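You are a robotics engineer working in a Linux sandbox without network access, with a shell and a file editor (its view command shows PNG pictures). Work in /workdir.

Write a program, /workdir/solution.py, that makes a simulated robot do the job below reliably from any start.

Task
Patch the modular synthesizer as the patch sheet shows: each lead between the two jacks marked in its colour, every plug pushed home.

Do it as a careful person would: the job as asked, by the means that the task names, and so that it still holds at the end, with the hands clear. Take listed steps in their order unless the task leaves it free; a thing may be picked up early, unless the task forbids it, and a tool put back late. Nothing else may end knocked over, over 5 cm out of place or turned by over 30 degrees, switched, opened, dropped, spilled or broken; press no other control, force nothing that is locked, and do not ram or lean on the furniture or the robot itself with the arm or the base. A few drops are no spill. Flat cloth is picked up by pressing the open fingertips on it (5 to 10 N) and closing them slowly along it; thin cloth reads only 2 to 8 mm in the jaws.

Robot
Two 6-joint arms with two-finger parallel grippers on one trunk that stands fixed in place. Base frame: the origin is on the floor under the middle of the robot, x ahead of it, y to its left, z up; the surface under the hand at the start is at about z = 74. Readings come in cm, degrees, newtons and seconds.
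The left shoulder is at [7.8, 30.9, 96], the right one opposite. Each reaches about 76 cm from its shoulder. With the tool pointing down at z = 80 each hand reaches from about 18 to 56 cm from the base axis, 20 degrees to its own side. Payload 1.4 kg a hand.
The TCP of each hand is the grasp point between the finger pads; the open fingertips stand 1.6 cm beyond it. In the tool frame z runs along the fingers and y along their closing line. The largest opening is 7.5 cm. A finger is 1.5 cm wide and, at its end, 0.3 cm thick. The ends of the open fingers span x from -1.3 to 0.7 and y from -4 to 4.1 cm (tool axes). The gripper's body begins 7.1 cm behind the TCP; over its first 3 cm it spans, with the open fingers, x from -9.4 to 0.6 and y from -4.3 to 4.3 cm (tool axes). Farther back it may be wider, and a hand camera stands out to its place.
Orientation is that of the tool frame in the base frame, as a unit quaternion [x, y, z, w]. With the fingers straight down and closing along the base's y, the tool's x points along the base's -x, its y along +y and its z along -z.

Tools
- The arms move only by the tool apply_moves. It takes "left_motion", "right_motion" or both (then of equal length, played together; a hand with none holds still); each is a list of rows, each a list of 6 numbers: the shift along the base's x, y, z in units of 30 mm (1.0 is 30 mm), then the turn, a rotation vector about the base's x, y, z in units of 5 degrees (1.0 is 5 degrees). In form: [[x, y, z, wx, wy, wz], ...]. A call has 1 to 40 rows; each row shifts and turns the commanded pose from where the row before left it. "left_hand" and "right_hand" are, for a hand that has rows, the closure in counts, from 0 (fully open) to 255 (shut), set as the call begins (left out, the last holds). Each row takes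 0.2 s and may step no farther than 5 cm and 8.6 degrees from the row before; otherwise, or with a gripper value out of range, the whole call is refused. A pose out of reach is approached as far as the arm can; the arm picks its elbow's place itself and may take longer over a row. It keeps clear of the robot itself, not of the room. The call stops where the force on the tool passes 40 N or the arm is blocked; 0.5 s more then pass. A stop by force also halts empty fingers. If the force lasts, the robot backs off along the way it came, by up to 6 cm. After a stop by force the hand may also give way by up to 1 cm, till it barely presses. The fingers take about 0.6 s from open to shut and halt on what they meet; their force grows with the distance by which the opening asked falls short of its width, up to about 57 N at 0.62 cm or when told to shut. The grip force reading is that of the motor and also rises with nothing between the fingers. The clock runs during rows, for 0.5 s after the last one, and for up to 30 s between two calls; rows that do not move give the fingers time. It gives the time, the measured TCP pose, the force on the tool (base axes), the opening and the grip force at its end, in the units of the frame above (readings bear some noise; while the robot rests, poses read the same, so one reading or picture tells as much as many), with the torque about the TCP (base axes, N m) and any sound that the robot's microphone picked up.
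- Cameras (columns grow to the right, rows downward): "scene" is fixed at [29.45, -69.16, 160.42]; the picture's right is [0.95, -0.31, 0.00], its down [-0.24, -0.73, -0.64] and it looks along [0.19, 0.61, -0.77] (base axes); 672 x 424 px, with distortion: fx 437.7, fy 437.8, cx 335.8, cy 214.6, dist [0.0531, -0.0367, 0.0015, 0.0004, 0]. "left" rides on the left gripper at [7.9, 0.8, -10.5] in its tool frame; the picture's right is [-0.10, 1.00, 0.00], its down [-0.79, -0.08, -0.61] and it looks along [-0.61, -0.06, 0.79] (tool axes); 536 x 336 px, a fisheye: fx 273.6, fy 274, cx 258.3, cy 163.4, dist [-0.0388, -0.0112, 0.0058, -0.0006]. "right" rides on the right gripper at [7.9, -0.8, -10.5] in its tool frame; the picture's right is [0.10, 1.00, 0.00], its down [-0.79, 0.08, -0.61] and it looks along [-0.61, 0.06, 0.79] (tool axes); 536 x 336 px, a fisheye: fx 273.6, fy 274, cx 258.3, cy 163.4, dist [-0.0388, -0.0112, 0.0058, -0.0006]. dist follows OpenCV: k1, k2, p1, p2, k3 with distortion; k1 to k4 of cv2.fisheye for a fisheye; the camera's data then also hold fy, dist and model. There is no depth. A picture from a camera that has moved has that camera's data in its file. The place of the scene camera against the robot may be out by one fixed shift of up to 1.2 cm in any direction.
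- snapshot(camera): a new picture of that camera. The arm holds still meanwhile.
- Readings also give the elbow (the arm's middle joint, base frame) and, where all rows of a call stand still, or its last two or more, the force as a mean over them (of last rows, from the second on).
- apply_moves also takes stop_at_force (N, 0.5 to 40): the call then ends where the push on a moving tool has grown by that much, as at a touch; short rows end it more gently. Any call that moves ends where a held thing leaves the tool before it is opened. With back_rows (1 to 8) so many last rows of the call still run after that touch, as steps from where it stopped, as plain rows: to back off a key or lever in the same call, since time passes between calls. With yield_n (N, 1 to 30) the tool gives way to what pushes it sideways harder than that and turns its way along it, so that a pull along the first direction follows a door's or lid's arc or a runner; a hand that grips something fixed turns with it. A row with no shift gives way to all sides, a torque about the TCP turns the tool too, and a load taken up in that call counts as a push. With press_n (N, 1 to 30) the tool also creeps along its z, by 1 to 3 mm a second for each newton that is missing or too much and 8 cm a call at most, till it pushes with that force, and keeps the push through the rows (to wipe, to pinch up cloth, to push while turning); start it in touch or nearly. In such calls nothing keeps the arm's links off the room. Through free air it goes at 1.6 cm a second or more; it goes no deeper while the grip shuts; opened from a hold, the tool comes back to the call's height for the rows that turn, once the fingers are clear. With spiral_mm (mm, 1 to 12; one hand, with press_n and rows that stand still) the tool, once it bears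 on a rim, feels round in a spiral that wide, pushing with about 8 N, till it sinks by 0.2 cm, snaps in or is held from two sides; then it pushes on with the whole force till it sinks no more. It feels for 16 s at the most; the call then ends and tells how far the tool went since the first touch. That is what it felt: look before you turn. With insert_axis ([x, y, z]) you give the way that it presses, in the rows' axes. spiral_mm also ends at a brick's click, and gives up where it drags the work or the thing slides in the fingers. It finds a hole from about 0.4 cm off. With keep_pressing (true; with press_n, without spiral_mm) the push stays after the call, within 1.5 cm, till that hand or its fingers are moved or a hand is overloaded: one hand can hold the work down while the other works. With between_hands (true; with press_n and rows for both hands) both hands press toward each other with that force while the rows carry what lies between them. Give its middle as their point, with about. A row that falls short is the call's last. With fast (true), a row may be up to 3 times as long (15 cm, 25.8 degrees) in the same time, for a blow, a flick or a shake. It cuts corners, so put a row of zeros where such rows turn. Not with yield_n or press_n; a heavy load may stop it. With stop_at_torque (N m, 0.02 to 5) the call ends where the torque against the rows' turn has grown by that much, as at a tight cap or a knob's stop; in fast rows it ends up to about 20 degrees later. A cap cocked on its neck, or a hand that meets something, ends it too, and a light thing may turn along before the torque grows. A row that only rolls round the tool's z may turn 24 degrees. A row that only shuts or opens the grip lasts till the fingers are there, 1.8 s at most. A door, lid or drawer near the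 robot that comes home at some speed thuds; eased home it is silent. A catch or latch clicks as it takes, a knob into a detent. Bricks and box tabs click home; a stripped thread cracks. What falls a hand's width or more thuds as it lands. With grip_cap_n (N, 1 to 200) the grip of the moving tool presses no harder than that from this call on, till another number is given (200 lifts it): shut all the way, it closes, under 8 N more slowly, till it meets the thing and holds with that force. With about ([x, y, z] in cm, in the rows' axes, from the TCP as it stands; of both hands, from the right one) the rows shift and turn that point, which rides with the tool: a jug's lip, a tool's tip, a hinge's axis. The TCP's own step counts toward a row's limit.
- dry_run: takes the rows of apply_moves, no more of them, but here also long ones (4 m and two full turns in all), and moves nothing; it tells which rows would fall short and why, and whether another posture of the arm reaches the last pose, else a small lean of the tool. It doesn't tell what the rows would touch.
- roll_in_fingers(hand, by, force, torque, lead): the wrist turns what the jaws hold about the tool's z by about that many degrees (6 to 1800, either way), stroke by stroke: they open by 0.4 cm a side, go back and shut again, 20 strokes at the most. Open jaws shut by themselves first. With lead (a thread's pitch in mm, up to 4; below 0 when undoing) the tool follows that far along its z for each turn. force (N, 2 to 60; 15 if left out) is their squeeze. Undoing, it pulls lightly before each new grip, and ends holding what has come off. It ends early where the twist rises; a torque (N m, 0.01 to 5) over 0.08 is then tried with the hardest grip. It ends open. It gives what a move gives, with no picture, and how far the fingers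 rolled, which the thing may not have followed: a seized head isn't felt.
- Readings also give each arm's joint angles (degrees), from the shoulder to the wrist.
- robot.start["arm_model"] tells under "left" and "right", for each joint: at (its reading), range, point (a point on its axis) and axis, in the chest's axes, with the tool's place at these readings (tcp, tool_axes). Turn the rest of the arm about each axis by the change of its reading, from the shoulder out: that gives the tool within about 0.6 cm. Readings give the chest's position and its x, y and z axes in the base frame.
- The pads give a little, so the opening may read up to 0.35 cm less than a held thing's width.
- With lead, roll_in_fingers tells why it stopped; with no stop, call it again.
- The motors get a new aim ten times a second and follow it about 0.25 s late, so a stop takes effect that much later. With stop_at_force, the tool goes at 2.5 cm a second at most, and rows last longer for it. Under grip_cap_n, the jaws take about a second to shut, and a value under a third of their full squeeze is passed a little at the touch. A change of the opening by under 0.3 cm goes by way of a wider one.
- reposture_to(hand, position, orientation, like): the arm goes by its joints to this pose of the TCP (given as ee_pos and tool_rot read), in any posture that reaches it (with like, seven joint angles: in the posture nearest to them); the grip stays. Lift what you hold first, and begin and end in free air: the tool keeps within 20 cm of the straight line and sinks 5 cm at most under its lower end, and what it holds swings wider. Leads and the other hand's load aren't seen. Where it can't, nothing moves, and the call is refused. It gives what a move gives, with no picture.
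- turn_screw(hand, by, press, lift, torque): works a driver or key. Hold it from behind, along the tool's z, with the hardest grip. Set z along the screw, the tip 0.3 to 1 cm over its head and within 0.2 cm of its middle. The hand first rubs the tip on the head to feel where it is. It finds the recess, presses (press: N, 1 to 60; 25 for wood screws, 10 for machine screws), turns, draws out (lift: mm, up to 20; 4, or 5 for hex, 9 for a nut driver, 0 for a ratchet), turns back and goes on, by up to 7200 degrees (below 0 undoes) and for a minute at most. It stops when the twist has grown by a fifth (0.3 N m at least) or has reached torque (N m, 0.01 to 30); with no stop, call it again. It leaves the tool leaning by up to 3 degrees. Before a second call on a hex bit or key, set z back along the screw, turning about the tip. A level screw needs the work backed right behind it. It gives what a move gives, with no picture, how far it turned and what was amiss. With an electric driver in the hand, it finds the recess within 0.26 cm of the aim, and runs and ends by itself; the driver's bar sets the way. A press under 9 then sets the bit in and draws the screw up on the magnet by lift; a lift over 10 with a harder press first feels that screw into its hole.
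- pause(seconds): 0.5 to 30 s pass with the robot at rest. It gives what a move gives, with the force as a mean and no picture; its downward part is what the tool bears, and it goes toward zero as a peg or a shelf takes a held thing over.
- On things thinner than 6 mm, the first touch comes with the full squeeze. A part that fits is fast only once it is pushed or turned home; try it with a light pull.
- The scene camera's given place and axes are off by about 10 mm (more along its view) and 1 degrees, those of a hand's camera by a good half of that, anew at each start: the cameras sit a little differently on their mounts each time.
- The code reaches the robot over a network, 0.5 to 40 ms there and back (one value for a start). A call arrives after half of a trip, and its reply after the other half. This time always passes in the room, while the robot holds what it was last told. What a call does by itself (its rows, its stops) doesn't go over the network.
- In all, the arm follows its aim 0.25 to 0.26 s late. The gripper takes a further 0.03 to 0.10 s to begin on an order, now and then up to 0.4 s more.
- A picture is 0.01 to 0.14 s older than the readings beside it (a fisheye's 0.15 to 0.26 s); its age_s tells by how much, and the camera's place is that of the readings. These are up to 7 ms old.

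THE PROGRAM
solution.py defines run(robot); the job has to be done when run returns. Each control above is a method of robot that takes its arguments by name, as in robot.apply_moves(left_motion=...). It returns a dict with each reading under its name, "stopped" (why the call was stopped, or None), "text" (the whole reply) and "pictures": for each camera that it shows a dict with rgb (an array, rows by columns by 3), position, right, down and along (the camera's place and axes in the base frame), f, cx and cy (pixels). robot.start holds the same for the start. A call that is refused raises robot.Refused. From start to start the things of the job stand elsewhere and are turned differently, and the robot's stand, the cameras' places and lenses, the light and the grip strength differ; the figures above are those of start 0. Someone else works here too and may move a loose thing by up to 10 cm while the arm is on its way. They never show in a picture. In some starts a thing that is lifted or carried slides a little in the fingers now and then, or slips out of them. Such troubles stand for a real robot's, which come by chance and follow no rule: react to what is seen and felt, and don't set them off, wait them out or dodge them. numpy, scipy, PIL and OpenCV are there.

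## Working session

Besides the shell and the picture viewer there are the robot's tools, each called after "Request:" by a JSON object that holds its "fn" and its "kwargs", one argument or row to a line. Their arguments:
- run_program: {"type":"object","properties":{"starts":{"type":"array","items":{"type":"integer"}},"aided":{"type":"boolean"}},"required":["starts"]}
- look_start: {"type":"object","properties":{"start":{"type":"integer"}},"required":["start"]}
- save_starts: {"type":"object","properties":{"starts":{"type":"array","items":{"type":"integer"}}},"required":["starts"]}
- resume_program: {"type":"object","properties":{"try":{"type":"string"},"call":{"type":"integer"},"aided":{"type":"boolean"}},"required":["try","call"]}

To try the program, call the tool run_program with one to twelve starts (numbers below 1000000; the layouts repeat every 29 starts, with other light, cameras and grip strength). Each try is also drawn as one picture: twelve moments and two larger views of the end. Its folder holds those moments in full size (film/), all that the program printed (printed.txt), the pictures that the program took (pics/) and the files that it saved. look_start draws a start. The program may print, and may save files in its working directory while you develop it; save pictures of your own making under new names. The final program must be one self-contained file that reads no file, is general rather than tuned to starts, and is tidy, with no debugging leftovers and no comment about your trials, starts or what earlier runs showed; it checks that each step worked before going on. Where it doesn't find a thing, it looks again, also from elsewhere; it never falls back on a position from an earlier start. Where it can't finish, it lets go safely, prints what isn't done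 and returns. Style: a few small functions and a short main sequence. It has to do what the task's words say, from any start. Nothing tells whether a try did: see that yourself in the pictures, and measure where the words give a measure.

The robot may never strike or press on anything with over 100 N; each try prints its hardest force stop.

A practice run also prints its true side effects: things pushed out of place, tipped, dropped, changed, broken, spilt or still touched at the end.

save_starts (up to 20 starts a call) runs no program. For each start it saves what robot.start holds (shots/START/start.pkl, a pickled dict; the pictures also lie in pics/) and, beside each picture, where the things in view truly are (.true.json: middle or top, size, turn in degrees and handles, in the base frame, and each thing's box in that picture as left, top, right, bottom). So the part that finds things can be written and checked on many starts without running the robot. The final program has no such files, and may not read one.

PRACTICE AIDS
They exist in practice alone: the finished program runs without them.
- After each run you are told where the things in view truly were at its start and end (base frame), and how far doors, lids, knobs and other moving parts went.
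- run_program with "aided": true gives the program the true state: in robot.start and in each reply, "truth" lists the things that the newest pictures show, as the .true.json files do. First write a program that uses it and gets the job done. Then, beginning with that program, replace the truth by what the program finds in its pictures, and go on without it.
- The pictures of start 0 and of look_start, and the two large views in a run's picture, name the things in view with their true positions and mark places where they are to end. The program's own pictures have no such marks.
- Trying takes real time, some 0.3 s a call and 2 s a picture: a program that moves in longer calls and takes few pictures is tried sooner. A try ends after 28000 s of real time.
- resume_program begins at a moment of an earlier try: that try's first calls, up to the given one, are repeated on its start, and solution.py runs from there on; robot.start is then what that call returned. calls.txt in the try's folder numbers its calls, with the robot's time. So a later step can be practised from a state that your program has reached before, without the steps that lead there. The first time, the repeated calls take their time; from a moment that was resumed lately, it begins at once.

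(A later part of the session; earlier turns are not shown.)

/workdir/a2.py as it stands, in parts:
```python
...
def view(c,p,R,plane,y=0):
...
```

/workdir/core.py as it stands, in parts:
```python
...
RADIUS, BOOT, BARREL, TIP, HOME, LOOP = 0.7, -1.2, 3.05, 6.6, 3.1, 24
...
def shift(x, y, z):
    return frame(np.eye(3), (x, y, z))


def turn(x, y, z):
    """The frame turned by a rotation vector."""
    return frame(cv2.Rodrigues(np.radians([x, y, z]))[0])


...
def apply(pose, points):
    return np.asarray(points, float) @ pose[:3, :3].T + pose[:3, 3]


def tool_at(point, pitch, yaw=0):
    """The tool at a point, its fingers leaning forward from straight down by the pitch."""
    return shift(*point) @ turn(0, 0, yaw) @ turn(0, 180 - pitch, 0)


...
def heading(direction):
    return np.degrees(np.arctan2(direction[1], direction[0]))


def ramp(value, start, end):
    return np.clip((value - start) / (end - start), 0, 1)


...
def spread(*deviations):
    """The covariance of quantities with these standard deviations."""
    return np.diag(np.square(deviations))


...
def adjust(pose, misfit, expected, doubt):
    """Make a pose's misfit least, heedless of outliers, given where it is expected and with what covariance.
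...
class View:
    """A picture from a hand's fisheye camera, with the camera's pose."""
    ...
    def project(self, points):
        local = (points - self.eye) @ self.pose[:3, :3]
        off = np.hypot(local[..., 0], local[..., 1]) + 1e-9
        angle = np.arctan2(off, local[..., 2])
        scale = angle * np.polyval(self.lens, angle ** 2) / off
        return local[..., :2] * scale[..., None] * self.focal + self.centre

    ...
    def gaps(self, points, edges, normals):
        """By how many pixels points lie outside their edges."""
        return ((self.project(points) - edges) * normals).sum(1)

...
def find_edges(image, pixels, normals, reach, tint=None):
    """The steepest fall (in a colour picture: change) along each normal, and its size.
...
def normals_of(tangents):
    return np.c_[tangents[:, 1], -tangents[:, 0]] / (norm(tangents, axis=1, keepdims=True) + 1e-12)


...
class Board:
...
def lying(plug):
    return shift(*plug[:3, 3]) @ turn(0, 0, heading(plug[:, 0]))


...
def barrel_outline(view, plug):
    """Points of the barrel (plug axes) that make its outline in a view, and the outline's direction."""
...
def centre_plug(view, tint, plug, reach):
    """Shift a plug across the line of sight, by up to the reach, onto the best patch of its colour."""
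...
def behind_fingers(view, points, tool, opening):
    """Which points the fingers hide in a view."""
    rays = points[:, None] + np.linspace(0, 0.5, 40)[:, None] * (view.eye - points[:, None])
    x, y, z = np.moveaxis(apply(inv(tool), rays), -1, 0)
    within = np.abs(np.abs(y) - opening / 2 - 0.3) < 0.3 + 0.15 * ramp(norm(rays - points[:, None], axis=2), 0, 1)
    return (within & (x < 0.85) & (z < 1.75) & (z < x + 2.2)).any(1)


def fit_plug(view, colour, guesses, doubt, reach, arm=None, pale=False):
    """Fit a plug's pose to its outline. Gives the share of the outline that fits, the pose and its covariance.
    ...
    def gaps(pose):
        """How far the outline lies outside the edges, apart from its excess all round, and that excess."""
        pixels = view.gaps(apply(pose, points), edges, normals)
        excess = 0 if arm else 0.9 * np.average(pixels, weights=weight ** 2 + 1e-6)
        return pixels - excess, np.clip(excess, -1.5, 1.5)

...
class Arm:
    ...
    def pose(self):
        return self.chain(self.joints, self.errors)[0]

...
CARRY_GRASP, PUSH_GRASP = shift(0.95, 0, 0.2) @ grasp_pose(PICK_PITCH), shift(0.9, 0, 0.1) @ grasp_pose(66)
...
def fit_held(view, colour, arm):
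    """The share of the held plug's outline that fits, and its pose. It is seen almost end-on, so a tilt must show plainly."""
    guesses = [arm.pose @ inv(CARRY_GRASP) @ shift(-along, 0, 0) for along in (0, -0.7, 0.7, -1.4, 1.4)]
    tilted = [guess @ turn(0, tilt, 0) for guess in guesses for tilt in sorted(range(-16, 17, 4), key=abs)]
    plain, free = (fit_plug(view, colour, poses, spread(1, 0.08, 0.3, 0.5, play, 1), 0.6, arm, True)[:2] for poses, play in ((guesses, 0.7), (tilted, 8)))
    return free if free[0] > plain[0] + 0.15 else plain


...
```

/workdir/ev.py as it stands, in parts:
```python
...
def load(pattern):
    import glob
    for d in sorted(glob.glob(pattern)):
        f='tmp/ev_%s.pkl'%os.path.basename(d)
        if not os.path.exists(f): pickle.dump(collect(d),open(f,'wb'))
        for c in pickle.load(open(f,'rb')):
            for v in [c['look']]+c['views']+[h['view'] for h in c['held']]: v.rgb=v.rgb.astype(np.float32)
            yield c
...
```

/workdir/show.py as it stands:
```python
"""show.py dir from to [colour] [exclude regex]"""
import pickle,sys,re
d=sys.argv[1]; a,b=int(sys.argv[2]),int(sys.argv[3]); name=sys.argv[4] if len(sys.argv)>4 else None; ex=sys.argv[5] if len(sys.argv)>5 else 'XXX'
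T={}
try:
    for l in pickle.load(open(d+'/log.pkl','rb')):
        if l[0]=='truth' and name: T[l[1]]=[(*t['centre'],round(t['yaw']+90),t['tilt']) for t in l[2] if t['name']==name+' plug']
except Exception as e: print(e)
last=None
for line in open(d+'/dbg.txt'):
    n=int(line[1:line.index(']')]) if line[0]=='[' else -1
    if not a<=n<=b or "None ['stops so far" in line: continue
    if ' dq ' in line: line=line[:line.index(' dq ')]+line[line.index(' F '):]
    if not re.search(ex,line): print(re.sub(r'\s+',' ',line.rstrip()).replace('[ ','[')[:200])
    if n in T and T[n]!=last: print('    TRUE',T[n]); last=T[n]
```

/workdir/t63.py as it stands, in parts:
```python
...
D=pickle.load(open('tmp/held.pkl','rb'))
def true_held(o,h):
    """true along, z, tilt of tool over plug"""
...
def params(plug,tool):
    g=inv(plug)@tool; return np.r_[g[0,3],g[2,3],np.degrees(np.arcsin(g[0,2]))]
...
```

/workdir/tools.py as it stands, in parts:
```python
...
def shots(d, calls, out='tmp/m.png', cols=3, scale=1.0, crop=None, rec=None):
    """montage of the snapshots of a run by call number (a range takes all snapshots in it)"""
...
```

View /workdir/tmp/m.png

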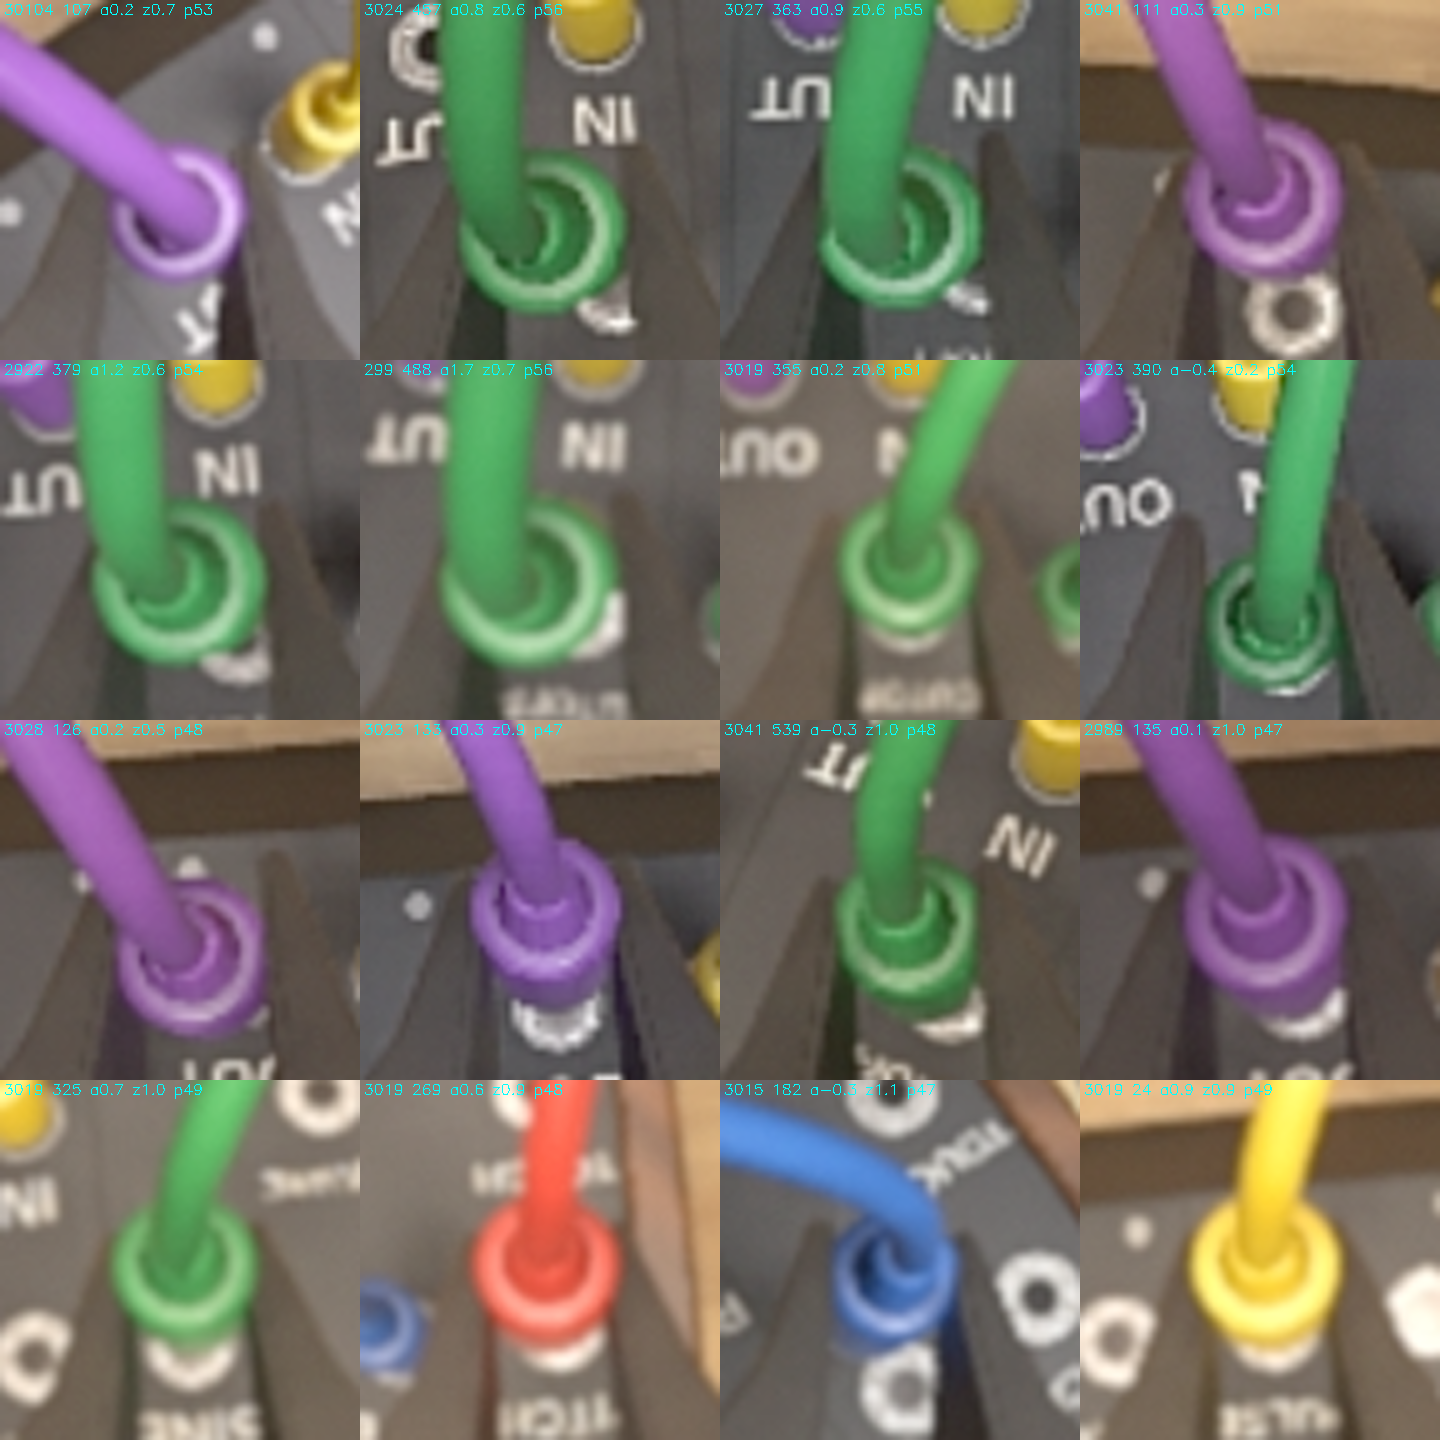

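```bash
cd /workdir; cat > t65.py <<'EOF'
"""in-hand estimators against truth"""
from t63 import *
import core,sys,time
core.dbg=lambda *a,**k:None
class A_: pass
def grasp_of(along,z,pitch): return inv(tool_at((along,0,z),pitch))   # plug in tool
def prior_of(o):
    p=params(o['picks'][-1]['e']['plug'],o['grip']); pl=o['picks'][-1]['e']['plug']
    if abs(p[2]-48)>15: return np.array([.3,.9,48.5]),True
    q=params(lying(pl),o['grip'])
    return np.array([q[0]+.1,q[1]-.05,48.5+max(-np.degrees(np.arcsin(pl[2,0]))-3.5,0)*1.3]),False
def old(view,colour,arm,prior,state):
    s,p=fit_held(view,colour,arm)
    if state is not None and s<=.6: return s,arm.pose@state,state
    return s,p,inv(arm.pose)@p
def evaluate(est,name,sub=1,show=0,views=3):
    R=[];t0=time.time()
    for o in D[::sub]:
        if o['held'][0]['t'] is None: continue
        state=None; prior,_=prior_of(o)
        for k,h in enumerate(o['held'][:views]):
            e=h['e']; arm=A_(); arm.pose=e['tool']; arm.width=e['width']; v=View(h['pic'],e['v']['pose'])
            s,p,state=est(v,o['colour'],arm,prior,state); q=true_held(o,h)
            if q is None: continue
            tp=apply(inv(q)@p,(TIP,0,0))-(TIP,0,0)
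            R.append((o['d'][5:],o['colour'],h['n'],k,s,*tp,*params(p,arm.pose),*params(q,arm.pose),*prior))
    A=np.array([r[3:] for r in R]); 
    ok=np.array([not(r[0]=='030_start41' and r[2]>560) for r in R])
    for lab,k in (('level',ok&(A[:,10]<51)),('tilted',ok&(A[:,10]>=51)),('41',~ok)):
        x,z=A[k,2],A[k,4]
        if k.any(): print('%-8s %-6s n=%3d share %.2f depth err %.2f+-%.2f >.45:%3d <-.6:%3d | z err %.2f+-%.2f >.3:%3d >.5:%3d'%(name,lab,k.sum(),A[k,1].mean(),x.mean(),x.std(),(x>.45).sum(),(x<-.6).sum(),z.mean(),z.std(),(abs(z)>.3).sum(),(abs(z)>.5).sum()),'%.0fs'%(time.time()-t0))
    for r,a in zip(R,A):
        if show and (a[2]>.45 or a[2]<-.7 or abs(a[4])>.5): print('%-13s %-7s %4d'%r[:3],'s%.2f'%a[1],'tip',a[2:5].round(1),'est',a[5:8].round(1),'true',a[8:11].round(1),'prior',a[11:].round(1))
    return R
if __name__=='__main__': pickle.dump(evaluate(old,'old',show=1),open('tmp/old.pkl','wb'))
EOF
python3 t65.py
```

```text
old      level  n=667 share 0.91 depth err -0.14+-0.16 >.45: 10 <-.6:  0 | z err -0.04+-0.08 >.3:  3 >.5:  1 74s
old      tilted n= 41 share 0.76 depth err 0.12+-0.55 >.45: 10 <-.6:  0 | z err 0.38+-0.32 >.3: 24 >.5: 17 74s
old      41     n= 26 share 0.65 depth err 0.69+-0.82 >.45: 17 <-.6:  3 | z err 0.76+-0.85 >.3: 14 >.5: 13 74s
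030_start104  purple    80 s0.77 tip [-0.1 -0.1 -0.6] est [ 0.9  1.  54.3] true [ 0.9  0.8 50.6] prior [ 0.7  0.9 48.5]
030_start104  purple   107 s0.70 tip [0.7 0.5 0.5] est [-0.5  0.8 49. ] true [ 0.2  0.7 53.1] prior [ 0.1  0.6 54. ]
030_start104  purple   109 s0.68 tip [-0.1  0.4  0.6] est [ 0.3  0.7 47.9] true [ 0.2  0.8 52.2] prior [ 0.1  0.6 54. ]
030_start104  purple   114 s0.61 tip [1.1 0.7 0.5] est [-0.7  0.8 48.4] true [ 0.4  0.9 52.2] prior [ 0.1  0.6 54. ]
030_start19   green    355 s0.88 tip [ 1.  -0.   0.1] est [-0.8  1.1 48.5] true [ 0.2  0.8 51.2] prior [ 0.9  0.9 48.5]
030_start19   green    357 s0.72 tip [ 0.9 -0.   0. ] est [-0.8  1.1 48.4] true [ 0.1  0.8 50.7] prior [ 0.9  0.9 48.5]
030_start19   green    360 s0.66 tip [ 0.9 -0.   0.1] est [-0.7  1.1 48.5] true [ 0.2  0.8 50.8] prior [ 0.9  0.9 48.5]
030_start23   green    390 s0.75 tip [1.1 0.  0.5] est [-1.4  0.6 48.4] true [-0.4  0.2 54.3] prior [ 0.3  0.9 48.5]
030_start23   green    392 s0.70 tip [ 1.1 -0.1  0.6] est [-1.4  0.6 48.4] true [-0.3  0.3 54.9] prior [ 0.3  0.9 48.5]
030_start23   green    395 s0.71 tip [1.1 0.1 0.7] est [-1.4  0.5 48.4] true [-0.2  0.3 55.2] prior [ 0.3  0.9 48.5]
030_start24   green    457 s0.63 tip [-0.2  0.1  0.8] est [ 1.   0.5 48.3] true [ 0.8  0.6 55.8] prior [ 0.8  1.1 48.5]
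030_start24   green    466 s0.80 tip [-0.   0.   0.8] est [ 0.9  0.5 49.2] true [ 0.9  0.7 55.8] prior [ 0.8  1.1 48.5]
030_start26   green    385 s0.90 tip [ 0.6 -0.  -0.1] est [-1.4  1.1 48.8] true [-0.8  1.1 48.9] prior [ 0.3  0.9 48.5]
030_start27   green    363 s0.55 tip [-0.1  0.1  0.7] est [ 1.   0.5 48.4] true [ 0.9  0.6 55.4] prior [ 0.5  1.  48.5]
030_start27   green    365 s0.62 tip [-0.2  0.1  0.9] est [ 1.   0.5 48.1] true [ 0.8  0.7 55.5] prior [ 0.5  1.  48.5]
030_start27   green    371 s0.59 tip [-0.   0.   0.9] est [ 1.   0.5 48.1] true [ 0.9  0.7 56. ] prior [ 0.5  1.  48.5]
030_start41   purple   113 s0.86 tip [ 1.4 -0.1  0.1] est [-1.   1.2 48.5] true [ 0.4  0.9 52. ] prior [ 0.1  0.8 48.5]
030_start41   purple   120 s0.69 tip [ 1.6 -0.1  0.1] est [-1.2  1.3 48.6] true [ 0.3  0.9 52.1] prior [ 0.1  0.8 48.5]
030_start41   purple   575 s0.44 tip [-0.7 -0.1  0.1] est [ 0.4  0.8 47.9] true [-0.3  1.  46.4] prior [ 0.4  0.7 48.5]
030_start41   purple   739 s0.63 tip [ 2.2 -0.1 -0.3] est [ 0.2  0.4 48. ] true [ 2.3  0.  49. ] prior [ 0.5  0.2 48.5]
030_start41   purple   748 s0.92 tip [ 2.4 -0.1  0.5] est [ 0.1  0.5 40.4] true [ 2.4  0.  48.9] prior [ 0.5  0.2 48.5]
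030_start41   purple   974 s0.84 tip [0.  0.1 0.7] est [ 1.3  0.2 50.9] true [ 1.3  0.7 53.5] prior [ 0.6  0.7 55.6]
030_start41   purple   976 s0.66 tip [0.  0.4 0.8] est [ 1.2  0.2 48.6] true [ 1.3  0.6 52.6] prior [ 0.6  0.7 55.6]
030_start41   purple  1091 s0.80 tip [ 1.  -0.1  0.2] est [-0.8  0.7 48.3] true [ 0.2  0.4 51.6] prior [ 0.2  0.3 56.2]
030_start41   purple  1093 s0.61 tip [ 1.3 -0.1  0.1] est [-1.   0.7 48.3] true [ 0.3  0.5 51. ] prior [ 0.2  0.3 56.2]
030_start41   purple  1096 s0.75 tip [ 1.3 -0.2  0.1] est [-1.   0.7 48.3] true [ 0.3  0.4 51.3] prior [ 0.2  0.3 56.2]
030_start41   purple  1230 s0.54 tip [ 0.5 -0.1  1.3] est [-0.3  0.2 47.4] true [ 0.4 -0.2 61.7] prior [ 0.5  0.4 48.5]
030_start41   purple  1232 s0.50 tip [ 0.5 -0.1  1.3] est [-0.3  0.2 47.4] true [ 0.4 -0.1 61.2] prior [ 0.5  0.4 48.5]
030_start41   purple  1235 s0.58 tip [ 0.6 -0.2  1.3] est [-0.3  0.2 47.4] true [ 0.5 -0.1 60.9] prior [ 0.5  0.4 48.5]
030_start41   purple  1342 s0.58 tip [ 0.8 -0.4  2.5] est [-1.   0.7 36.7] true [ 0.3 -0.2 62.4] prior [ 0.5  0.3 48.5]
030_start41   purple  1344 s0.39 tip [ 0.8 -0.3  2.5] est [-1.   0.7 36.7] true [ 0.3 -0.2 62.4] prior [ 0.5  0.3 48.5]
030_start41   purple  1351 s0.45 tip [ 0.9 -0.3  2.7] est [-1.   0.7 36.7] true [ 0.4 -0.1 62.9] prior [ 0.5  0.3 48.5]
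030_start41   purple  1455 s0.55 tip [1.6 0.3 0.4] est [-0.8  0.5 48.2] true [ 0.8  0.5 51.6] prior [ 0.   0.6 50.7]
030_start41   purple  1457 s0.45 tip [1.5 0.5 0.3] est [-0.8  0.5 48.2] true [ 0.7  0.4 51.6] prior [ 0.   0.6 50.7]
030_start41   purple  1461 s0.60 tip [0.5 0.4 0.6] est [ 0.2  0.2 47.8] true [ 0.8  0.4 50.9] prior [ 0.   0.6 50.7]
030_start41   purple  1577 s0.75 tip [ 1.3 -0.3  1.4] est [-1.2  0.8 48.4] true [ 0.2  0.5 61. ] prior [-0.2  0.6 60.2]
030_start41   purple  1579 s0.77 tip [ 1.2 -0.3  1.5] est [-1.   0.7 48.3] true [ 0.2  0.5 61.6] prior [-0.2  0.6 60.2]
030_start41   purple  1582 s0.79 tip [ 1.6 -0.2  1.4] est [-1.3  0.8 48.3] true [ 0.3  0.4 61.5] prior [-0.2  0.6 60.2]
029_start11   purple   105 s0.78 tip [0.5 0.1 0.1] est [-0.2  0.9 48.9] true [ 0.3  0.8 50.7] prior [ 0.2  0.6 48.5]
029_start11   purple   112 s0.78 tip [0.6 0.1 0.1] est [-0.4  1.  48.8] true [ 0.3  0.9 50.2] prior [ 0.2  0.6 48.5]
029_start16   green    374 s0.81 tip [-0.3  0.   0.7] est [ 1.5  0.6 48.6] true [ 1.2  0.8 54.6] prior [ 1.1  0.9 48.5]
029_start16   green    376 s0.80 tip [-0.   0.   0.6] est [ 1.4  0.7 48.5] true [ 1.4  0.7 54.6] prior [ 1.1  0.9 48.5]
029_start20   green    381 s0.65 tip [ 0.6 -0.2  0.5] est [ 0.7  0.8 48.4] true [ 1.2  0.7 54. ] prior [ 1.3  1.1 48.5]
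029_start20   green    388 s0.70 tip [ 0.5 -0.1  0.7] est [ 0.9  0.8 48.7] true [ 1.3  0.8 54.6] prior [ 1.3  1.1 48.5]
029_start22   green    379 s0.71 tip [-0.3  0.1  0.5] est [ 1.5  0.5 48.4] true [ 1.2  0.6 53.7] prior [ 1.2  1.2 48.5]
029_start22   green    381 s0.69 tip [-0.2  0.1  0.7] est [ 1.5  0.5 48.1] true [ 1.2  0.7 54.2] prior [ 1.2  1.2 48.5]
029_start8    purple   185 s0.89 tip [ 0.5 -0.1  0. ] est [-0.3  1.1 48.5] true [ 0.2  1.  49.5] prior [ 0.1  0.9 48.5]
029_start8    purple   187 s0.78 tip [0.7 0.1 0. ] est [-0.4  1.1 48.6] true [ 0.3  1.  49.8] prior [ 0.1  0.9 48.5]
029_start8    purple   192 s0.94 tip [0.8 0.  0.1] est [-0.4  1.1 48.5] true [ 0.3  1.  50.4] prior [ 0.1  0.9 48.5]
029_start89   green    444 s0.80 tip [-0.2 -0.1  0.6] est [ 1.6  0.6 51.9] true [ 1.4  0.8 56.8] prior [ 0.3  0.9 48.5]
029_start89   green    447 s0.81 tip [-0.   0.   0.5] est [ 1.6  0.6 52.6] true [ 1.6  0.8 56.6] prior [ 0.3  0.9 48.5]
029_start9    green    490 s0.62 tip [ 0.1 -0.3  0.9] est [ 1.7  0.6 48.9] true [ 1.8  0.8 57.3] prior [ 1.7  1.  48.5]
029_start93   green    446 s0.75 tip [ 0.7 -0.1 -0.1] est [ 0.7  1.  48.4] true [ 1.3  0.8 50. ] prior [ 0.3  0.9 48.5]
029_start93   green    455 s0.81 tip [ 0.9 -0.   0.1] est [ 0.7  1.  48.5] true [ 1.5  0.9 50.8] prior [ 0.3  0.9 48.5]
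```

```bash
cd /workdir; cat > t66.py <<'EOF'
"""many-start fits for each in-hand view -> tmp/cands.pkl"""
from t65 import *
from multiprocessing import Pool
def fit(view, colour, guess, doubt, reach, arm, image, tint):
    plug, score = centre_plug(view, tint, guess, reach); expected = guess
    for reach in (4, 3, 2, 1.5):
        points, along = barrel_outline(view, plug)
        pixels = view.project(apply(plug, points))
        normals = normals_of(view.project(apply(plug, points + 0.01 * along)) - pixels)
        normals *= np.sign(((pixels - pixels.mean(0)) * normals).sum())
        edges, contrast = find_edges(image, pixels, normals, reach, tint)
        boot = view.project(apply(plug, np.linspace((-0.3, 0, 0), (BOOT - 0.5, 0, 0), 12)))
        size = view.focal[0] / norm(plug[:3, 3] - view.eye)
        free = (points[:, 0] > 0) | (norm(pixels[:, None] - boot, axis=2).min(1) > 0.45 * size)
        free &= ~behind_fingers(view, apply(plug, points), arm.pose, arm.width)
        full = norm(view.project(apply(plug, points + along)) - pixels, axis=1)
        length = ramp(full, 0, 2) * free
        weight = ramp(contrast, 2, 8) * np.sqrt(length) * 4 / reach
        plug, covariance = adjust(plug, lambda pose: weight * view.gaps(apply(pose, points), edges, normals), expected, doubt)
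        miss = view.gaps(apply(plug, points), edges, normals)
    good = (contrast > 5) & (np.abs(miss) < 1.2)
    return dict(plug=plug, score=score, share=length[good].sum()/(length.sum()+1), full=full, free=free, miss=miss, contrast=contrast, after=centre_plug(view,tint,plug,0)[1])
def job(i):
    o=D[i]; out=[]
    if o['held'][0]['t'] is None: return out
    prior,relay=prior_of(o)
    for k,h in enumerate(o['held'][:3]):
        q=true_held(o,h)
        if q is None: continue
        e=h['e']; tr=params(q,e['tool'])
        if tr[2]<49.8 and (i+k)%3: continue
        arm=A_(); arm.pose=e['tool']; arm.width=e['width']; v=View(h['pic'],e['v']['pose'])
        image,tint=v.rgb-0.7*v.rgb.mean(2,keepdims=True),v.tint(o['colour'],4,True)
        C=[]
        for al,tl in product((-.8,-.1,.6,1.3),(-3,0,3,6,10,14)):
            g=arm.pose@inv(CARRY_GRASP)@shift(.6-al,0,0)@turn(0,tl,0)
            c=fit(v,o['colour'],g,spread(1,.08,.3,.5,.7,1),.6,arm,image,tint); c['par']=params(c['plug'],arm.pose); c['tip']=apply(inv(q)@c['plug'],(TIP,0,0))-(TIP,0,0); C.append(c)
        out.append(dict(d=o['d'][5:],colour=o['colour'],n=h['n'],i=i,k=k,true=tr,prior=prior,relay=relay,C=C))
    return out
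if __name__=='__main__':
    cv2.setNumThreads(1)
    with Pool(2) as p: R=sum(p.map(job,range(len(D))),[])
    pickle.dump(R,open('tmp/cands.pkl','wb')); print(len(R))
EOF
time OMP_NUM_THREADS=1 python3 t66.py; python3 - <<'EOF'
import pickle,numpy as np
R=pickle.load(open('/workdir/tmp/cands.pkl','rb'))
np.set_printoptions(suppress=True,linewidth=200,precision=2)
for d,n in (('030_start104',107),('030_start41',113),('030_start24',457),('030_start19',355)):
    r=[r for r in R if r['d']==d and r['n']==n][0]; print(d,n,r['true'],r['prior'])
    for c in r['C'][6:18]:
        g=(c['contrast']>5)*np.exp(-(c['miss']/.8)**2)
        print('  ',c['par'],'share %.2f score %.2f after %.2f soft %.2f softfree %.2f'%(c['share'],c['score'],c['after'],(g*c['full']).sum()/c['full'].sum(),(g*c['full']*c['free']).sum()/(c['full']*c['free']).sum()))
EOF
```

```text
301
030_start104 107 [ 0.18  0.74 53.14] [ 0.09  0.56 54.05]
   [ 0.48  0.96 44.99] share 0.38 score 0.75 after 0.67 soft 0.19 softfree 0.26
   [-0.57  0.81 48.9 ] share 0.68 score 0.80 after 0.78 soft 0.58 softfree 0.57
   [ 0.12  0.72 50.7 ] share 0.59 score 0.80 after 0.80 soft 0.46 softfree 0.53
   [ 0.22  0.71 54.01] share 0.65 score 0.79 after 0.80 soft 0.48 softfree 0.67
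   [-0.22  0.71 57.22] share 0.65 score 0.78 after 0.79 soft 0.59 softfree 0.60
   [-1.08  0.5  61.62] share 0.20 score 0.77 after 0.66 soft 0.17 softfree 0.18
   [ 0.27  0.71 44.99] share 0.21 score 0.71 after 0.73 soft 0.34 softfree 0.22
   [-0.5   0.8  48.99] share 0.72 score 0.75 after 0.77 soft 0.59 softfree 0.63
   [ 0.23  0.71 50.95] share 0.54 score 0.79 after 0.80 soft 0.43 softfree 0.51
   [ 0.25  0.71 54.01] share 0.65 score 0.80 after 0.81 soft 0.47 softfree 0.67
   [-0.23  0.72 57.26] share 0.54 score 0.80 after 0.79 soft 0.55 softfree 0.53
   [ 0.22  0.74 61.68] share 0.37 score 0.78 after 0.79 soft 0.26 softfree 0.43
030_start41 113 [ 0.36  0.89 52.04] [ 0.1   0.75 48.5 ]
   [-1.54  1.52 45.74] share 0.92 score 0.76 after 0.78 soft 0.33 softfree 0.77
   [-0.98  1.24 48.43] share 0.86 score 0.80 after 0.79 soft 0.42 softfree 0.85
   [ 0.43  0.94 51.95] share 0.84 score 0.84 after 0.84 soft 0.75 softfree 0.82
   [ 0.5   0.92 52.75] share 0.81 score 0.84 after 0.85 soft 0.72 softfree 0.75
   [ 0.44  0.96 58.  ] share 0.67 score 0.81 after 0.84 soft 0.64 softfree 0.62
   [ 0.24  0.97 61.34] share 0.68 score 0.85 after 0.84 soft 0.67 softfree 0.62
   [ 0.32  1.27 45.19] share 0.51 score 0.74 after 0.71 soft 0.31 softfree 0.40
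   [-1.07  1.24 48.6 ] share 0.93 score 0.78 after 0.77 soft 0.40 softfree 0.83
   [ 0.44  0.94 51.97] share 0.84 score 0.83 after 0.85 soft 0.75 softfree 0.81
   [ 0.51  0.92 52.76] share 0.81 score 0.85 after 0.85 soft 0.71 softfree 0.75
   [ 0.43  0.96 58.  ] share 0.68 score 0.84 after 0.84 soft 0.64 softfree 0.65
   [ 0.3   0.97 61.27] share 0.74 score 0.84 after 0.84 soft 0.73 softfree 0.70
030_start24 457 [ 0.83  0.55 55.77] [ 0.76  1.06 48.5 ]
   [-0.5   0.95 45.11] share 0.17 score 0.70 after 0.51 soft 0.10 softfree 0.19
   [-1.15  0.97 48.42] share 0.69 score 0.71 after 0.60 soft 0.44 softfree 0.65
   [ 1.03  0.54 51.06] share 0.78 score 0.73 after 0.73 soft 0.55 softfree 0.84
   [ 0.98  0.61 55.08] share 0.68 score 0.73 after 0.80 soft 0.55 softfree 0.70
   [ 0.98  0.64 57.36] share 0.74 score 0.70 after 0.82 soft 0.57 softfree 0.73
   [ 0.84  0.69 61.64] share 0.60 score 0.73 after 0.77 soft 0.49 softfree 0.55
   [ 0.24  1.07 45.29] share 0.58 score 0.70 after 0.66 soft 0.32 softfree 0.34
   [ 1.03  0.5  48.27] share 0.63 score 0.71 after 0.70 soft 0.46 softfree 0.72
   [ 1.03  0.54 51.06] share 0.74 score 0.73 after 0.73 soft 0.55 softfree 0.80
   [ 0.98  0.61 55.1 ] share 0.68 score 0.75 after 0.80 soft 0.55 softfree 0.70
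   [ 0.98  0.64 57.41] share 0.74 score 0.76 after 0.82 soft 0.57 softfree 0.73
   [ 0.86  0.69 61.57] share 0.60 score 0.75 after 0.78 soft 0.50 softfree 0.56
030_start19 355 [ 0.18  0.84 51.15] [ 0.86  0.89 48.5 ]
   [-1.58  1.37 45.62] share 0.86 score 0.77 after 0.77 soft 0.40 softfree 0.76
   [-0.83  1.09 48.37] share 0.88 score 0.82 after 0.82 soft 0.49 softfree 0.80
   [ 0.35  0.85 51.45] share 0.82 score 0.83 after 0.86 soft 0.83 softfree 0.81
   [ 0.49  0.84 54.02] share 0.71 score 0.82 after 0.86 soft 0.73 softfree 0.73
   [ 0.53  0.87 57.99] share 0.83 score 0.82 after 0.86 soft 0.76 softfree 0.80
   [ 0.44  0.87 61.35] share 0.71 score 0.84 after 0.86 soft 0.64 softfree 0.66
   [-0.2   1.21 45.38] share 0.61 score 0.75 after 0.75 soft 0.33 softfree 0.53
   [-0.77  1.07 48.48] share 0.88 score 0.80 after 0.82 soft 0.50 softfree 0.80
   [ 0.45  0.84 51.63] share 0.84 score 0.84 after 0.86 soft 0.83 softfree 0.82
   [ 0.5   0.84 54.01] share 0.71 score 0.85 after 0.86 soft 0.73 softfree 0.73
   [ 0.55  0.87 57.99] share 0.83 score 0.85 after 0.87 soft 0.76 softfree 0.80
   [ 0.42  0.87 61.33] share 0.72 score 0.84 after 0.86 soft 0.64 softfree 0.69
real	1m9.521s
user	2m2.545s
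sys	0m1.030s
```

```bash
cd /workdir; cat > t67.py <<'EOF'
import pickle,numpy as np
from itertools import product
R=pickle.load(open('/workdir/tmp/cands.pkl','rb'))
np.set_printoptions(suppress=True,linewidth=200,precision=2)
def feats(r,c):
    g=(c['contrast']>5)*np.exp(-(c['miss']/.8)**2); h=(c['contrast']>5)*(abs(c['miss'])<1.2)
    return [(g*c['full']).sum()/c['full'].sum(),(g*c['full']*c['free']).sum()/((c['full']*c['free']).sum()+1),c['after'],c['share'],(h*c['full']).sum()/c['full'].sum(),
      *c['par'],*r['prior'],*c['tip']]
X=np.array([[feats(r,c) for c in r['C']] for r in R]); T=np.array([r['true'] for r in R]); bad=np.array([r['d']=='030_start41' and r['n']>560 for r in R])
soft,sf,aft,sh,hard,al,z,p,pa,pz,pp,tx,ty,tz=np.moveaxis(X,-1,0)
groups=(~bad&(T[:,2]<49.8),~bad&(T[:,2]>=49.8),bad); I=np.arange(len(R))
def ev(S):
    k=S.argmax(1); x,zz=tx[I,k]+.14,tz[I,k]
    return [(np.minimum(abs(x[g]),1)**2).mean()**.5 for g in groups]+[(np.minimum(abs(zz[g]),1)**2).mean()**.5 for g in groups]+[(x[g]>.5).sum() for g in groups]+[(abs(zz[g])>.35).sum() for g in groups]
print([g.sum() for g in groups])
res=[]
for a,b,c,e,l1,l2,zk,up in product((0,1),(0,1),(0,2,4),(0,1),(0.005,.01,.02,.04),(0,.05,.15),(0,12,18),(0,1)):
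    if a+b+c+e==0: continue
    exp=np.maximum(48.3+zk*np.clip(.9-z,0,.7),pp*up)
    S=(a*soft+b*sf+c*aft+e*hard)/(a+b+c/2+e)-l1*abs(p-exp)-l2*np.minimum((al-pa)**2,2)
    v=ev(S); res.append((5*v[0]**2+v[1]**2+.15*v[2]**2+5*v[3]**2+v[4]**2+.15*v[5]**2,(a,b,c,e,l1,l2,zk,up),v))
res.sort(key=lambda r:r[0])
for r in res[:14]: print('%.3f'%r[0],r[1],np.array(r[2]))
for name,f in (('zk0',lambda q:q[6]==0),('up0',lambda q:q[7]==0),('noafter',lambda q:q[2]==0),('l2=0',lambda q:q[5]==0),('hard only',lambda q:q[:3]==(0,0,0)),('soft only',lambda q:q[:4]==(1,0,0,0)),('after only',lambda q:q[:4]==(0,0,2,0)),('no prior',lambda q:q[5]==0 and q[7]==0)):
    r=[r for r in res if f(r[1])][0]; print(name,'%.3f'%r[0],r[1],np.array(r[2]))
EOF
python3 t67.py
```

```text
[np.int64(212), np.int64(69), np.int64(20)]
0.297 (1, 1, 2, 1, 0.02, 0.15, 18, 1) [ 0.11  0.27  0.57  0.09  0.21  0.47  0.    5.    7.    0.   10.    7.  ]
0.299 (1, 1, 2, 1, 0.04, 0.05, 18, 1) [ 0.11  0.18  0.63  0.1   0.21  0.55  0.    3.    8.    1.   11.   10.  ]
0.301 (1, 1, 4, 0, 0.02, 0.15, 18, 1) [0.11 0.25 0.56 0.1  0.2  0.48 0.   4.   7.   1.   9.   7.  ]
0.303 (1, 1, 2, 1, 0.01, 0.15, 18, 1) [ 0.11  0.25  0.55  0.1   0.2   0.51  0.    4.    6.    2.   10.    7.  ]
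0.305 (1, 1, 2, 0, 0.04, 0.15, 18, 1) [ 0.11  0.25  0.57  0.1   0.2   0.52  0.    4.    8.    1.   10.    8.  ]
0.307 (0, 1, 0, 1, 0.02, 0.05, 18, 1) [ 0.12  0.17  0.65  0.1   0.21  0.58  0.    2.    8.    1.   11.    9.  ]
0.307 (1, 1, 4, 0, 0.04, 0.15, 18, 1) [ 0.11  0.25  0.57  0.1   0.2   0.52  0.    4.    8.    1.   10.    8.  ]
0.308 (1, 0, 0, 0, 0.04, 0.15, 12, 1) [ 0.11  0.24  0.56  0.1   0.26  0.39  0.    4.    5.    1.   15.    7.  ]
0.309 (1, 1, 2, 0, 0.02, 0.05, 18, 1) [0.12 0.15 0.69 0.1  0.2  0.6  0.   1.   9.   1.   9.   9.  ]
0.309 (1, 1, 2, 1, 0.01, 0.15, 18, 0) [0.11 0.26 0.54 0.1  0.2  0.53 0.   4.   6.   2.   9.   8.  ]
0.310 (0, 1, 0, 1, 0.01, 0.15, 18, 1) [ 0.11  0.27  0.56  0.1   0.21  0.47  0.    5.    7.    1.   10.    8.  ]
0.310 (1, 1, 2, 1, 0.04, 0.15, 18, 1) [ 0.11  0.25  0.57  0.1   0.21  0.52  0.    4.    7.    1.   11.    9.  ]
0.311 (1, 1, 2, 1, 0.02, 0.05, 18, 1) [ 0.12  0.18  0.68  0.1   0.2   0.55  0.    2.    9.    1.   10.    8.  ]
0.311 (1, 1, 2, 0, 0.04, 0, 18, 1) [ 0.12  0.15  0.69  0.1   0.21  0.56  0.    1.    9.    1.   10.    9.  ]
zk0 0.338 (1, 0, 4, 0, 0.02, 0.05, 0, 1) [ 0.13  0.14  0.58  0.1   0.27  0.6   0.    1.    8.    1.   13.    9.  ]
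up0 0.309 (1, 1, 2, 1, 0.01, 0.15, 18, 0) [0.11 0.26 0.54 0.1  0.2  0.53 0.   4.   6.   2.   9.   8.  ]
noafter 0.307 (0, 1, 0, 1, 0.02, 0.05, 18, 1) [ 0.12  0.17  0.65  0.1   0.21  0.58  0.    2.    8.    1.   11.    9.  ]
l2=0 0.311 (1, 1, 2, 0, 0.04, 0, 18, 1) [ 0.12  0.15  0.69  0.1   0.21  0.56  0.    1.    9.    1.   10.    9.  ]
hard only 0.346 (0, 0, 0, 1, 0.04, 0.15, 12, 1) [ 0.12  0.31  0.51  0.1   0.26  0.4   0.   10.    5.    0.   16.    6.  ]
soft only 0.308 (1, 0, 0, 0, 0.04, 0.15, 12, 1) [ 0.11  0.24  0.56  0.1   0.26  0.39  0.    4.    5.    1.   15.    7.  ]
after only 0.427 (0, 0, 2, 0, 0.04, 0.15, 18, 1) [ 0.15  0.33  0.62  0.11  0.22  0.52  0.   10.    7.    1.   12.    9.  ]
no prior 0.337 (1, 1, 2, 1, 0.04, 0, 18, 0) [ 0.12  0.2   0.68  0.1   0.22  0.59  0.    3.    9.    1.   12.   11.  ]
```

```bash
cd /workdir; cat > t68.py <<'EOF'
"""approach fits: tilt against truth"""
from t65 import *
rng=np.random.default_rng(0)
def tilt(p): return -np.degrees(np.arcsin(p[2,0]))
def run(tilts,sig,show=0):
  R=[]
  for i,o in enumerate(D):
    if len(o['picks'])<2 or o['picks'][-1]['t'] is None: continue
    t=o['picks'][-1]['t']; tt=90-t['tilt']
    if tt<2 and i%3: continue
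    rng=np.random.default_rng(i)
    c=apply(inv(o['W']),t['centre']); hd=heading(o['picks'][-1]['e']['plug'][:,0])
    true=shift(*c)@turn(0,0,hd)@turn(0,tt,0)@shift(-2.7,0,0)
    mid=apply(true,(1.5,0,0)); g=75.6 if mid[2]-tt*.05>75.2 else 74.7
    plug=shift(*mid[:2]+rng.normal(0,.2,2),g)@turn(0,0,hd+rng.normal(0,2))@shift(-1.5,0,0)
    doubt=spread(.3,1,.4,.5,sig,8); ts=[]
    for p,reach in zip(o['picks'][-2:],(2,1)):
        v=View(p['pic'],p['e']['v']['pose'])
        guesses=[plug@shift(1.5,0,0)@shift(0,0,max(k-4,0)/14)@turn(0,k,0)@shift(-1.5,0,0) for k in tilts]
        s,plug,doubt=fit_plug(v,o['colour'],guesses,doubt+spread(.1,.1,.1,.3,.5,.5),reach); ts+=[s,tilt(plug)]
    R.append((o['d'][5:],o['colour'],p['n'],tt,*ts,*(plug-true)[:3,3]))
  A=np.array([r[3:] for r in R]); lv=A[:,0]<2
  print(tilts,sig,'level: n',lv.sum(),'tilt %.1f+-%.1f max %.1f'%(A[lv,4].mean(),A[lv,4].std(),A[lv,4].max()),'z %.2f+-%.2f'%(A[lv,7].mean(),A[lv,7].std()),'| tilted err %.1f+-%.1f'%((A[~lv,4]-A[~lv,0]).mean(),(A[~lv,4]-A[~lv,0]).std()))
  if show:
    for r,a in zip(R,A):
      if a[0]>=5 or a[4]>4.5: print('%-13s %-7s %4d'%r[:3],a.round(2))
run((0,),3,1); run((0,8,16),3,1); run((0,8,16),5,1)
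EOF
python3 t68.py
```

```text
(0,) 3 level: n 68 tilt 0.6+-1.5 max 3.1 z 0.24+-0.24 | tilted err -3.8+-5.2
030_start104  purple   102 [ 9.    0.92  5.37  0.97  7.17  0.06 -0.75 -0.03]
030_start28   purple   120 [ 9.    0.92  5.54  0.89  5.5   0.27 -0.37  0.31]
030_start41   purple   106 [ 7.    0.9   4.    0.85  3.67  0.3  -0.26  0.36]
030_start41   purple   968 [12.    0.97  8.18  0.97  9.5   0.03  0.54 -0.23]
030_start41   purple  1086 [11.    0.97  6.58  0.92  9.92 -0.21 -0.    0.12]
030_start41   purple  1225 [17.    0.77  0.85  0.6   2.05 -0.1  -0.03 -0.69]
030_start41   purple  1337 [18.    0.74  0.55  0.63  1.61 -0.18 -0.13 -0.62]
030_start41   purple  1449 [15.    0.75 -0.35  0.55  0.44 -0.25  0.05 -0.63]
030_start41   purple  1572 [14.    0.78  0.02  0.67  1.1  -0.21  0.19 -0.66]
029_start89   green    430 [ 8.    0.97  4.48  0.97  5.36 -0.11  0.45 -0.67]
(0, 8, 16) 3 level: n 68 tilt 0.6+-1.5 max 3.1 z 0.24+-0.24 | tilted err -3.8+-5.1
030_start104  purple   102 [ 9.    0.92  5.37  0.97  7.17  0.06 -0.75 -0.03]
030_start28   purple   120 [ 9.    0.92  5.54  0.89  5.5   0.27 -0.37  0.31]
030_start41   purple   106 [ 7.    0.9   4.    0.85  3.67  0.3  -0.26  0.36]
030_start41   purple   968 [12.    0.97  8.18  0.97  9.5   0.03  0.54 -0.23]
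030_start41   purple  1086 [11.    0.97  6.58  0.92  9.92 -0.21 -0.    0.12]
030_start41   purple  1225 [17.    0.77  0.85  0.6   2.05 -0.1  -0.03 -0.69]
030_start41   purple  1337 [18.    0.74  0.55  0.63  1.61 -0.18 -0.13 -0.62]
030_start41   purple  1449 [15.    0.75 -0.35  0.53  0.53 -0.18  0.03 -0.55]
030_start41   purple  1572 [14.    0.78  0.02  0.6   2.19 -0.2   0.27 -0.61]
029_start89   green    430 [ 8.    0.97  4.48  0.97  5.36 -0.11  0.45 -0.67]
(0, 8, 16) 5 level: n 68 tilt 0.6+-1.6 max 3.4 z 0.24+-0.24 | tilted err -2.6+-3.9
030_start104  purple   102 [ 9.    0.92  6.15  0.97  7.45  0.05 -0.73 -0.01]
030_start28   purple   120 [ 9.    0.89  6.21  0.92  5.97  0.25 -0.34  0.33]
030_start41   purple   106 [ 7.    0.9   4.49  0.85  3.85  0.29 -0.24  0.38]
030_start41   purple   968 [12.    0.97  8.98  0.97  9.8  -0.01  0.47 -0.17]
030_start41   purple  1086 [11.    0.97  7.84  0.92 10.25 -0.24 -0.04  0.16]
030_start41   purple  1225 [17.    0.76  1.86  0.62  2.45 -0.11 -0.03 -0.67]
030_start41   purple  1337 [18.    0.74  1.12  0.63  4.37 -0.26 -0.1  -0.49]
030_start41   purple  1449 [15.    0.72 -0.74  0.71  8.58 -0.19  0.18 -0.29]
030_start41   purple  1572 [14.    0.78  0.04  0.97 13.19 -0.13  0.05  0.05]
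029_start89   green    430 [ 8.    0.97  6.8   0.95  6.77 -0.15  0.39 -0.5 ]
```

```bash
cd /workdir; python3 show.py runs/030_start94 258 272 orange 'errors|spot' | cut -c1-170; python3 -c "
from tools import *
shots('runs/030_start94', range(258,283), cols=3)"
```

```text
[258] move right 17 [40.72 -11.41 98.9 ] err [0.08 0.12 -0.1 ] [-0.02 0.18 0.26] F [-6.8 -3.9 -3.6] w 7.50
    TRUE []
[259] marks 21
[259] lookout orange right 2
[259] plan [0.75 -34.32 75.6 ] 0.37 [(253, 'right', 14, 50, (0, 0)), (199, 'right', 15, 40, (0, 0)), (232, 'left', 14, -25, (0, 0)), (193, 'left', 15, -30, (0, 0))]
[260] move right 13 [24.91 -51.82 100.11] err [-0.09 0.18 0.11] [0.06 0.1 -0.23] F [4.8 -3.8 2.8] w 7.50
[261] move left 34 [40.88 -14.23 85.09] err [-0.57 0.02 -0.51] [0.77 0.53 -0.29] F [-1.3 0.5 1.1] w 3.19
[262] marks 22
[262] plug 0.97 [47.26 -14.33 75.72] [0. 0.07 -0. ] 0.93
[263] move left 5 [45.25 -14.55 81.27] err [-0.26 -0.19 0.05] [-0.04 0.3 -0.15] F [1.1 -4.1 2. ] w 3.19
[264] marks 13
[264] plug 0.82 [47.14 -14.13 75.54] [-0. -0.2 -0. ] 0.06
[265] move left 9 [47.28 -14.04 76.8 ] err [0.25 0.09 0.47] [-0.06 -0.17 0.35] F [-2.5 1. 3.9] w 3.19
[266] move left 3 [47.1 -14.31 76.8 ] err [0.07 -0.18 0.78] [-0.16 -0.34 -0.08] F [1.4 -2.2 5.8] w 2.67
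[267] TROUBLE the fingers missed the orange plug
[269] move left 12 [43.73 -14.41 94.51] err [-0.07 -0.06 -0.49] [0.14 0.42 0.02] F [0.7 0.6 -4.4] w 2.75
[271] !! apply_moves None ['heard: thud']
[271] move left 16 [43.84 27.48 98.95] err [0.32 0.1 -0.05] [0.13 -0.39 -0.03] F [8.4 -0.4 2.9] w 7.45
[272] marks 26
```

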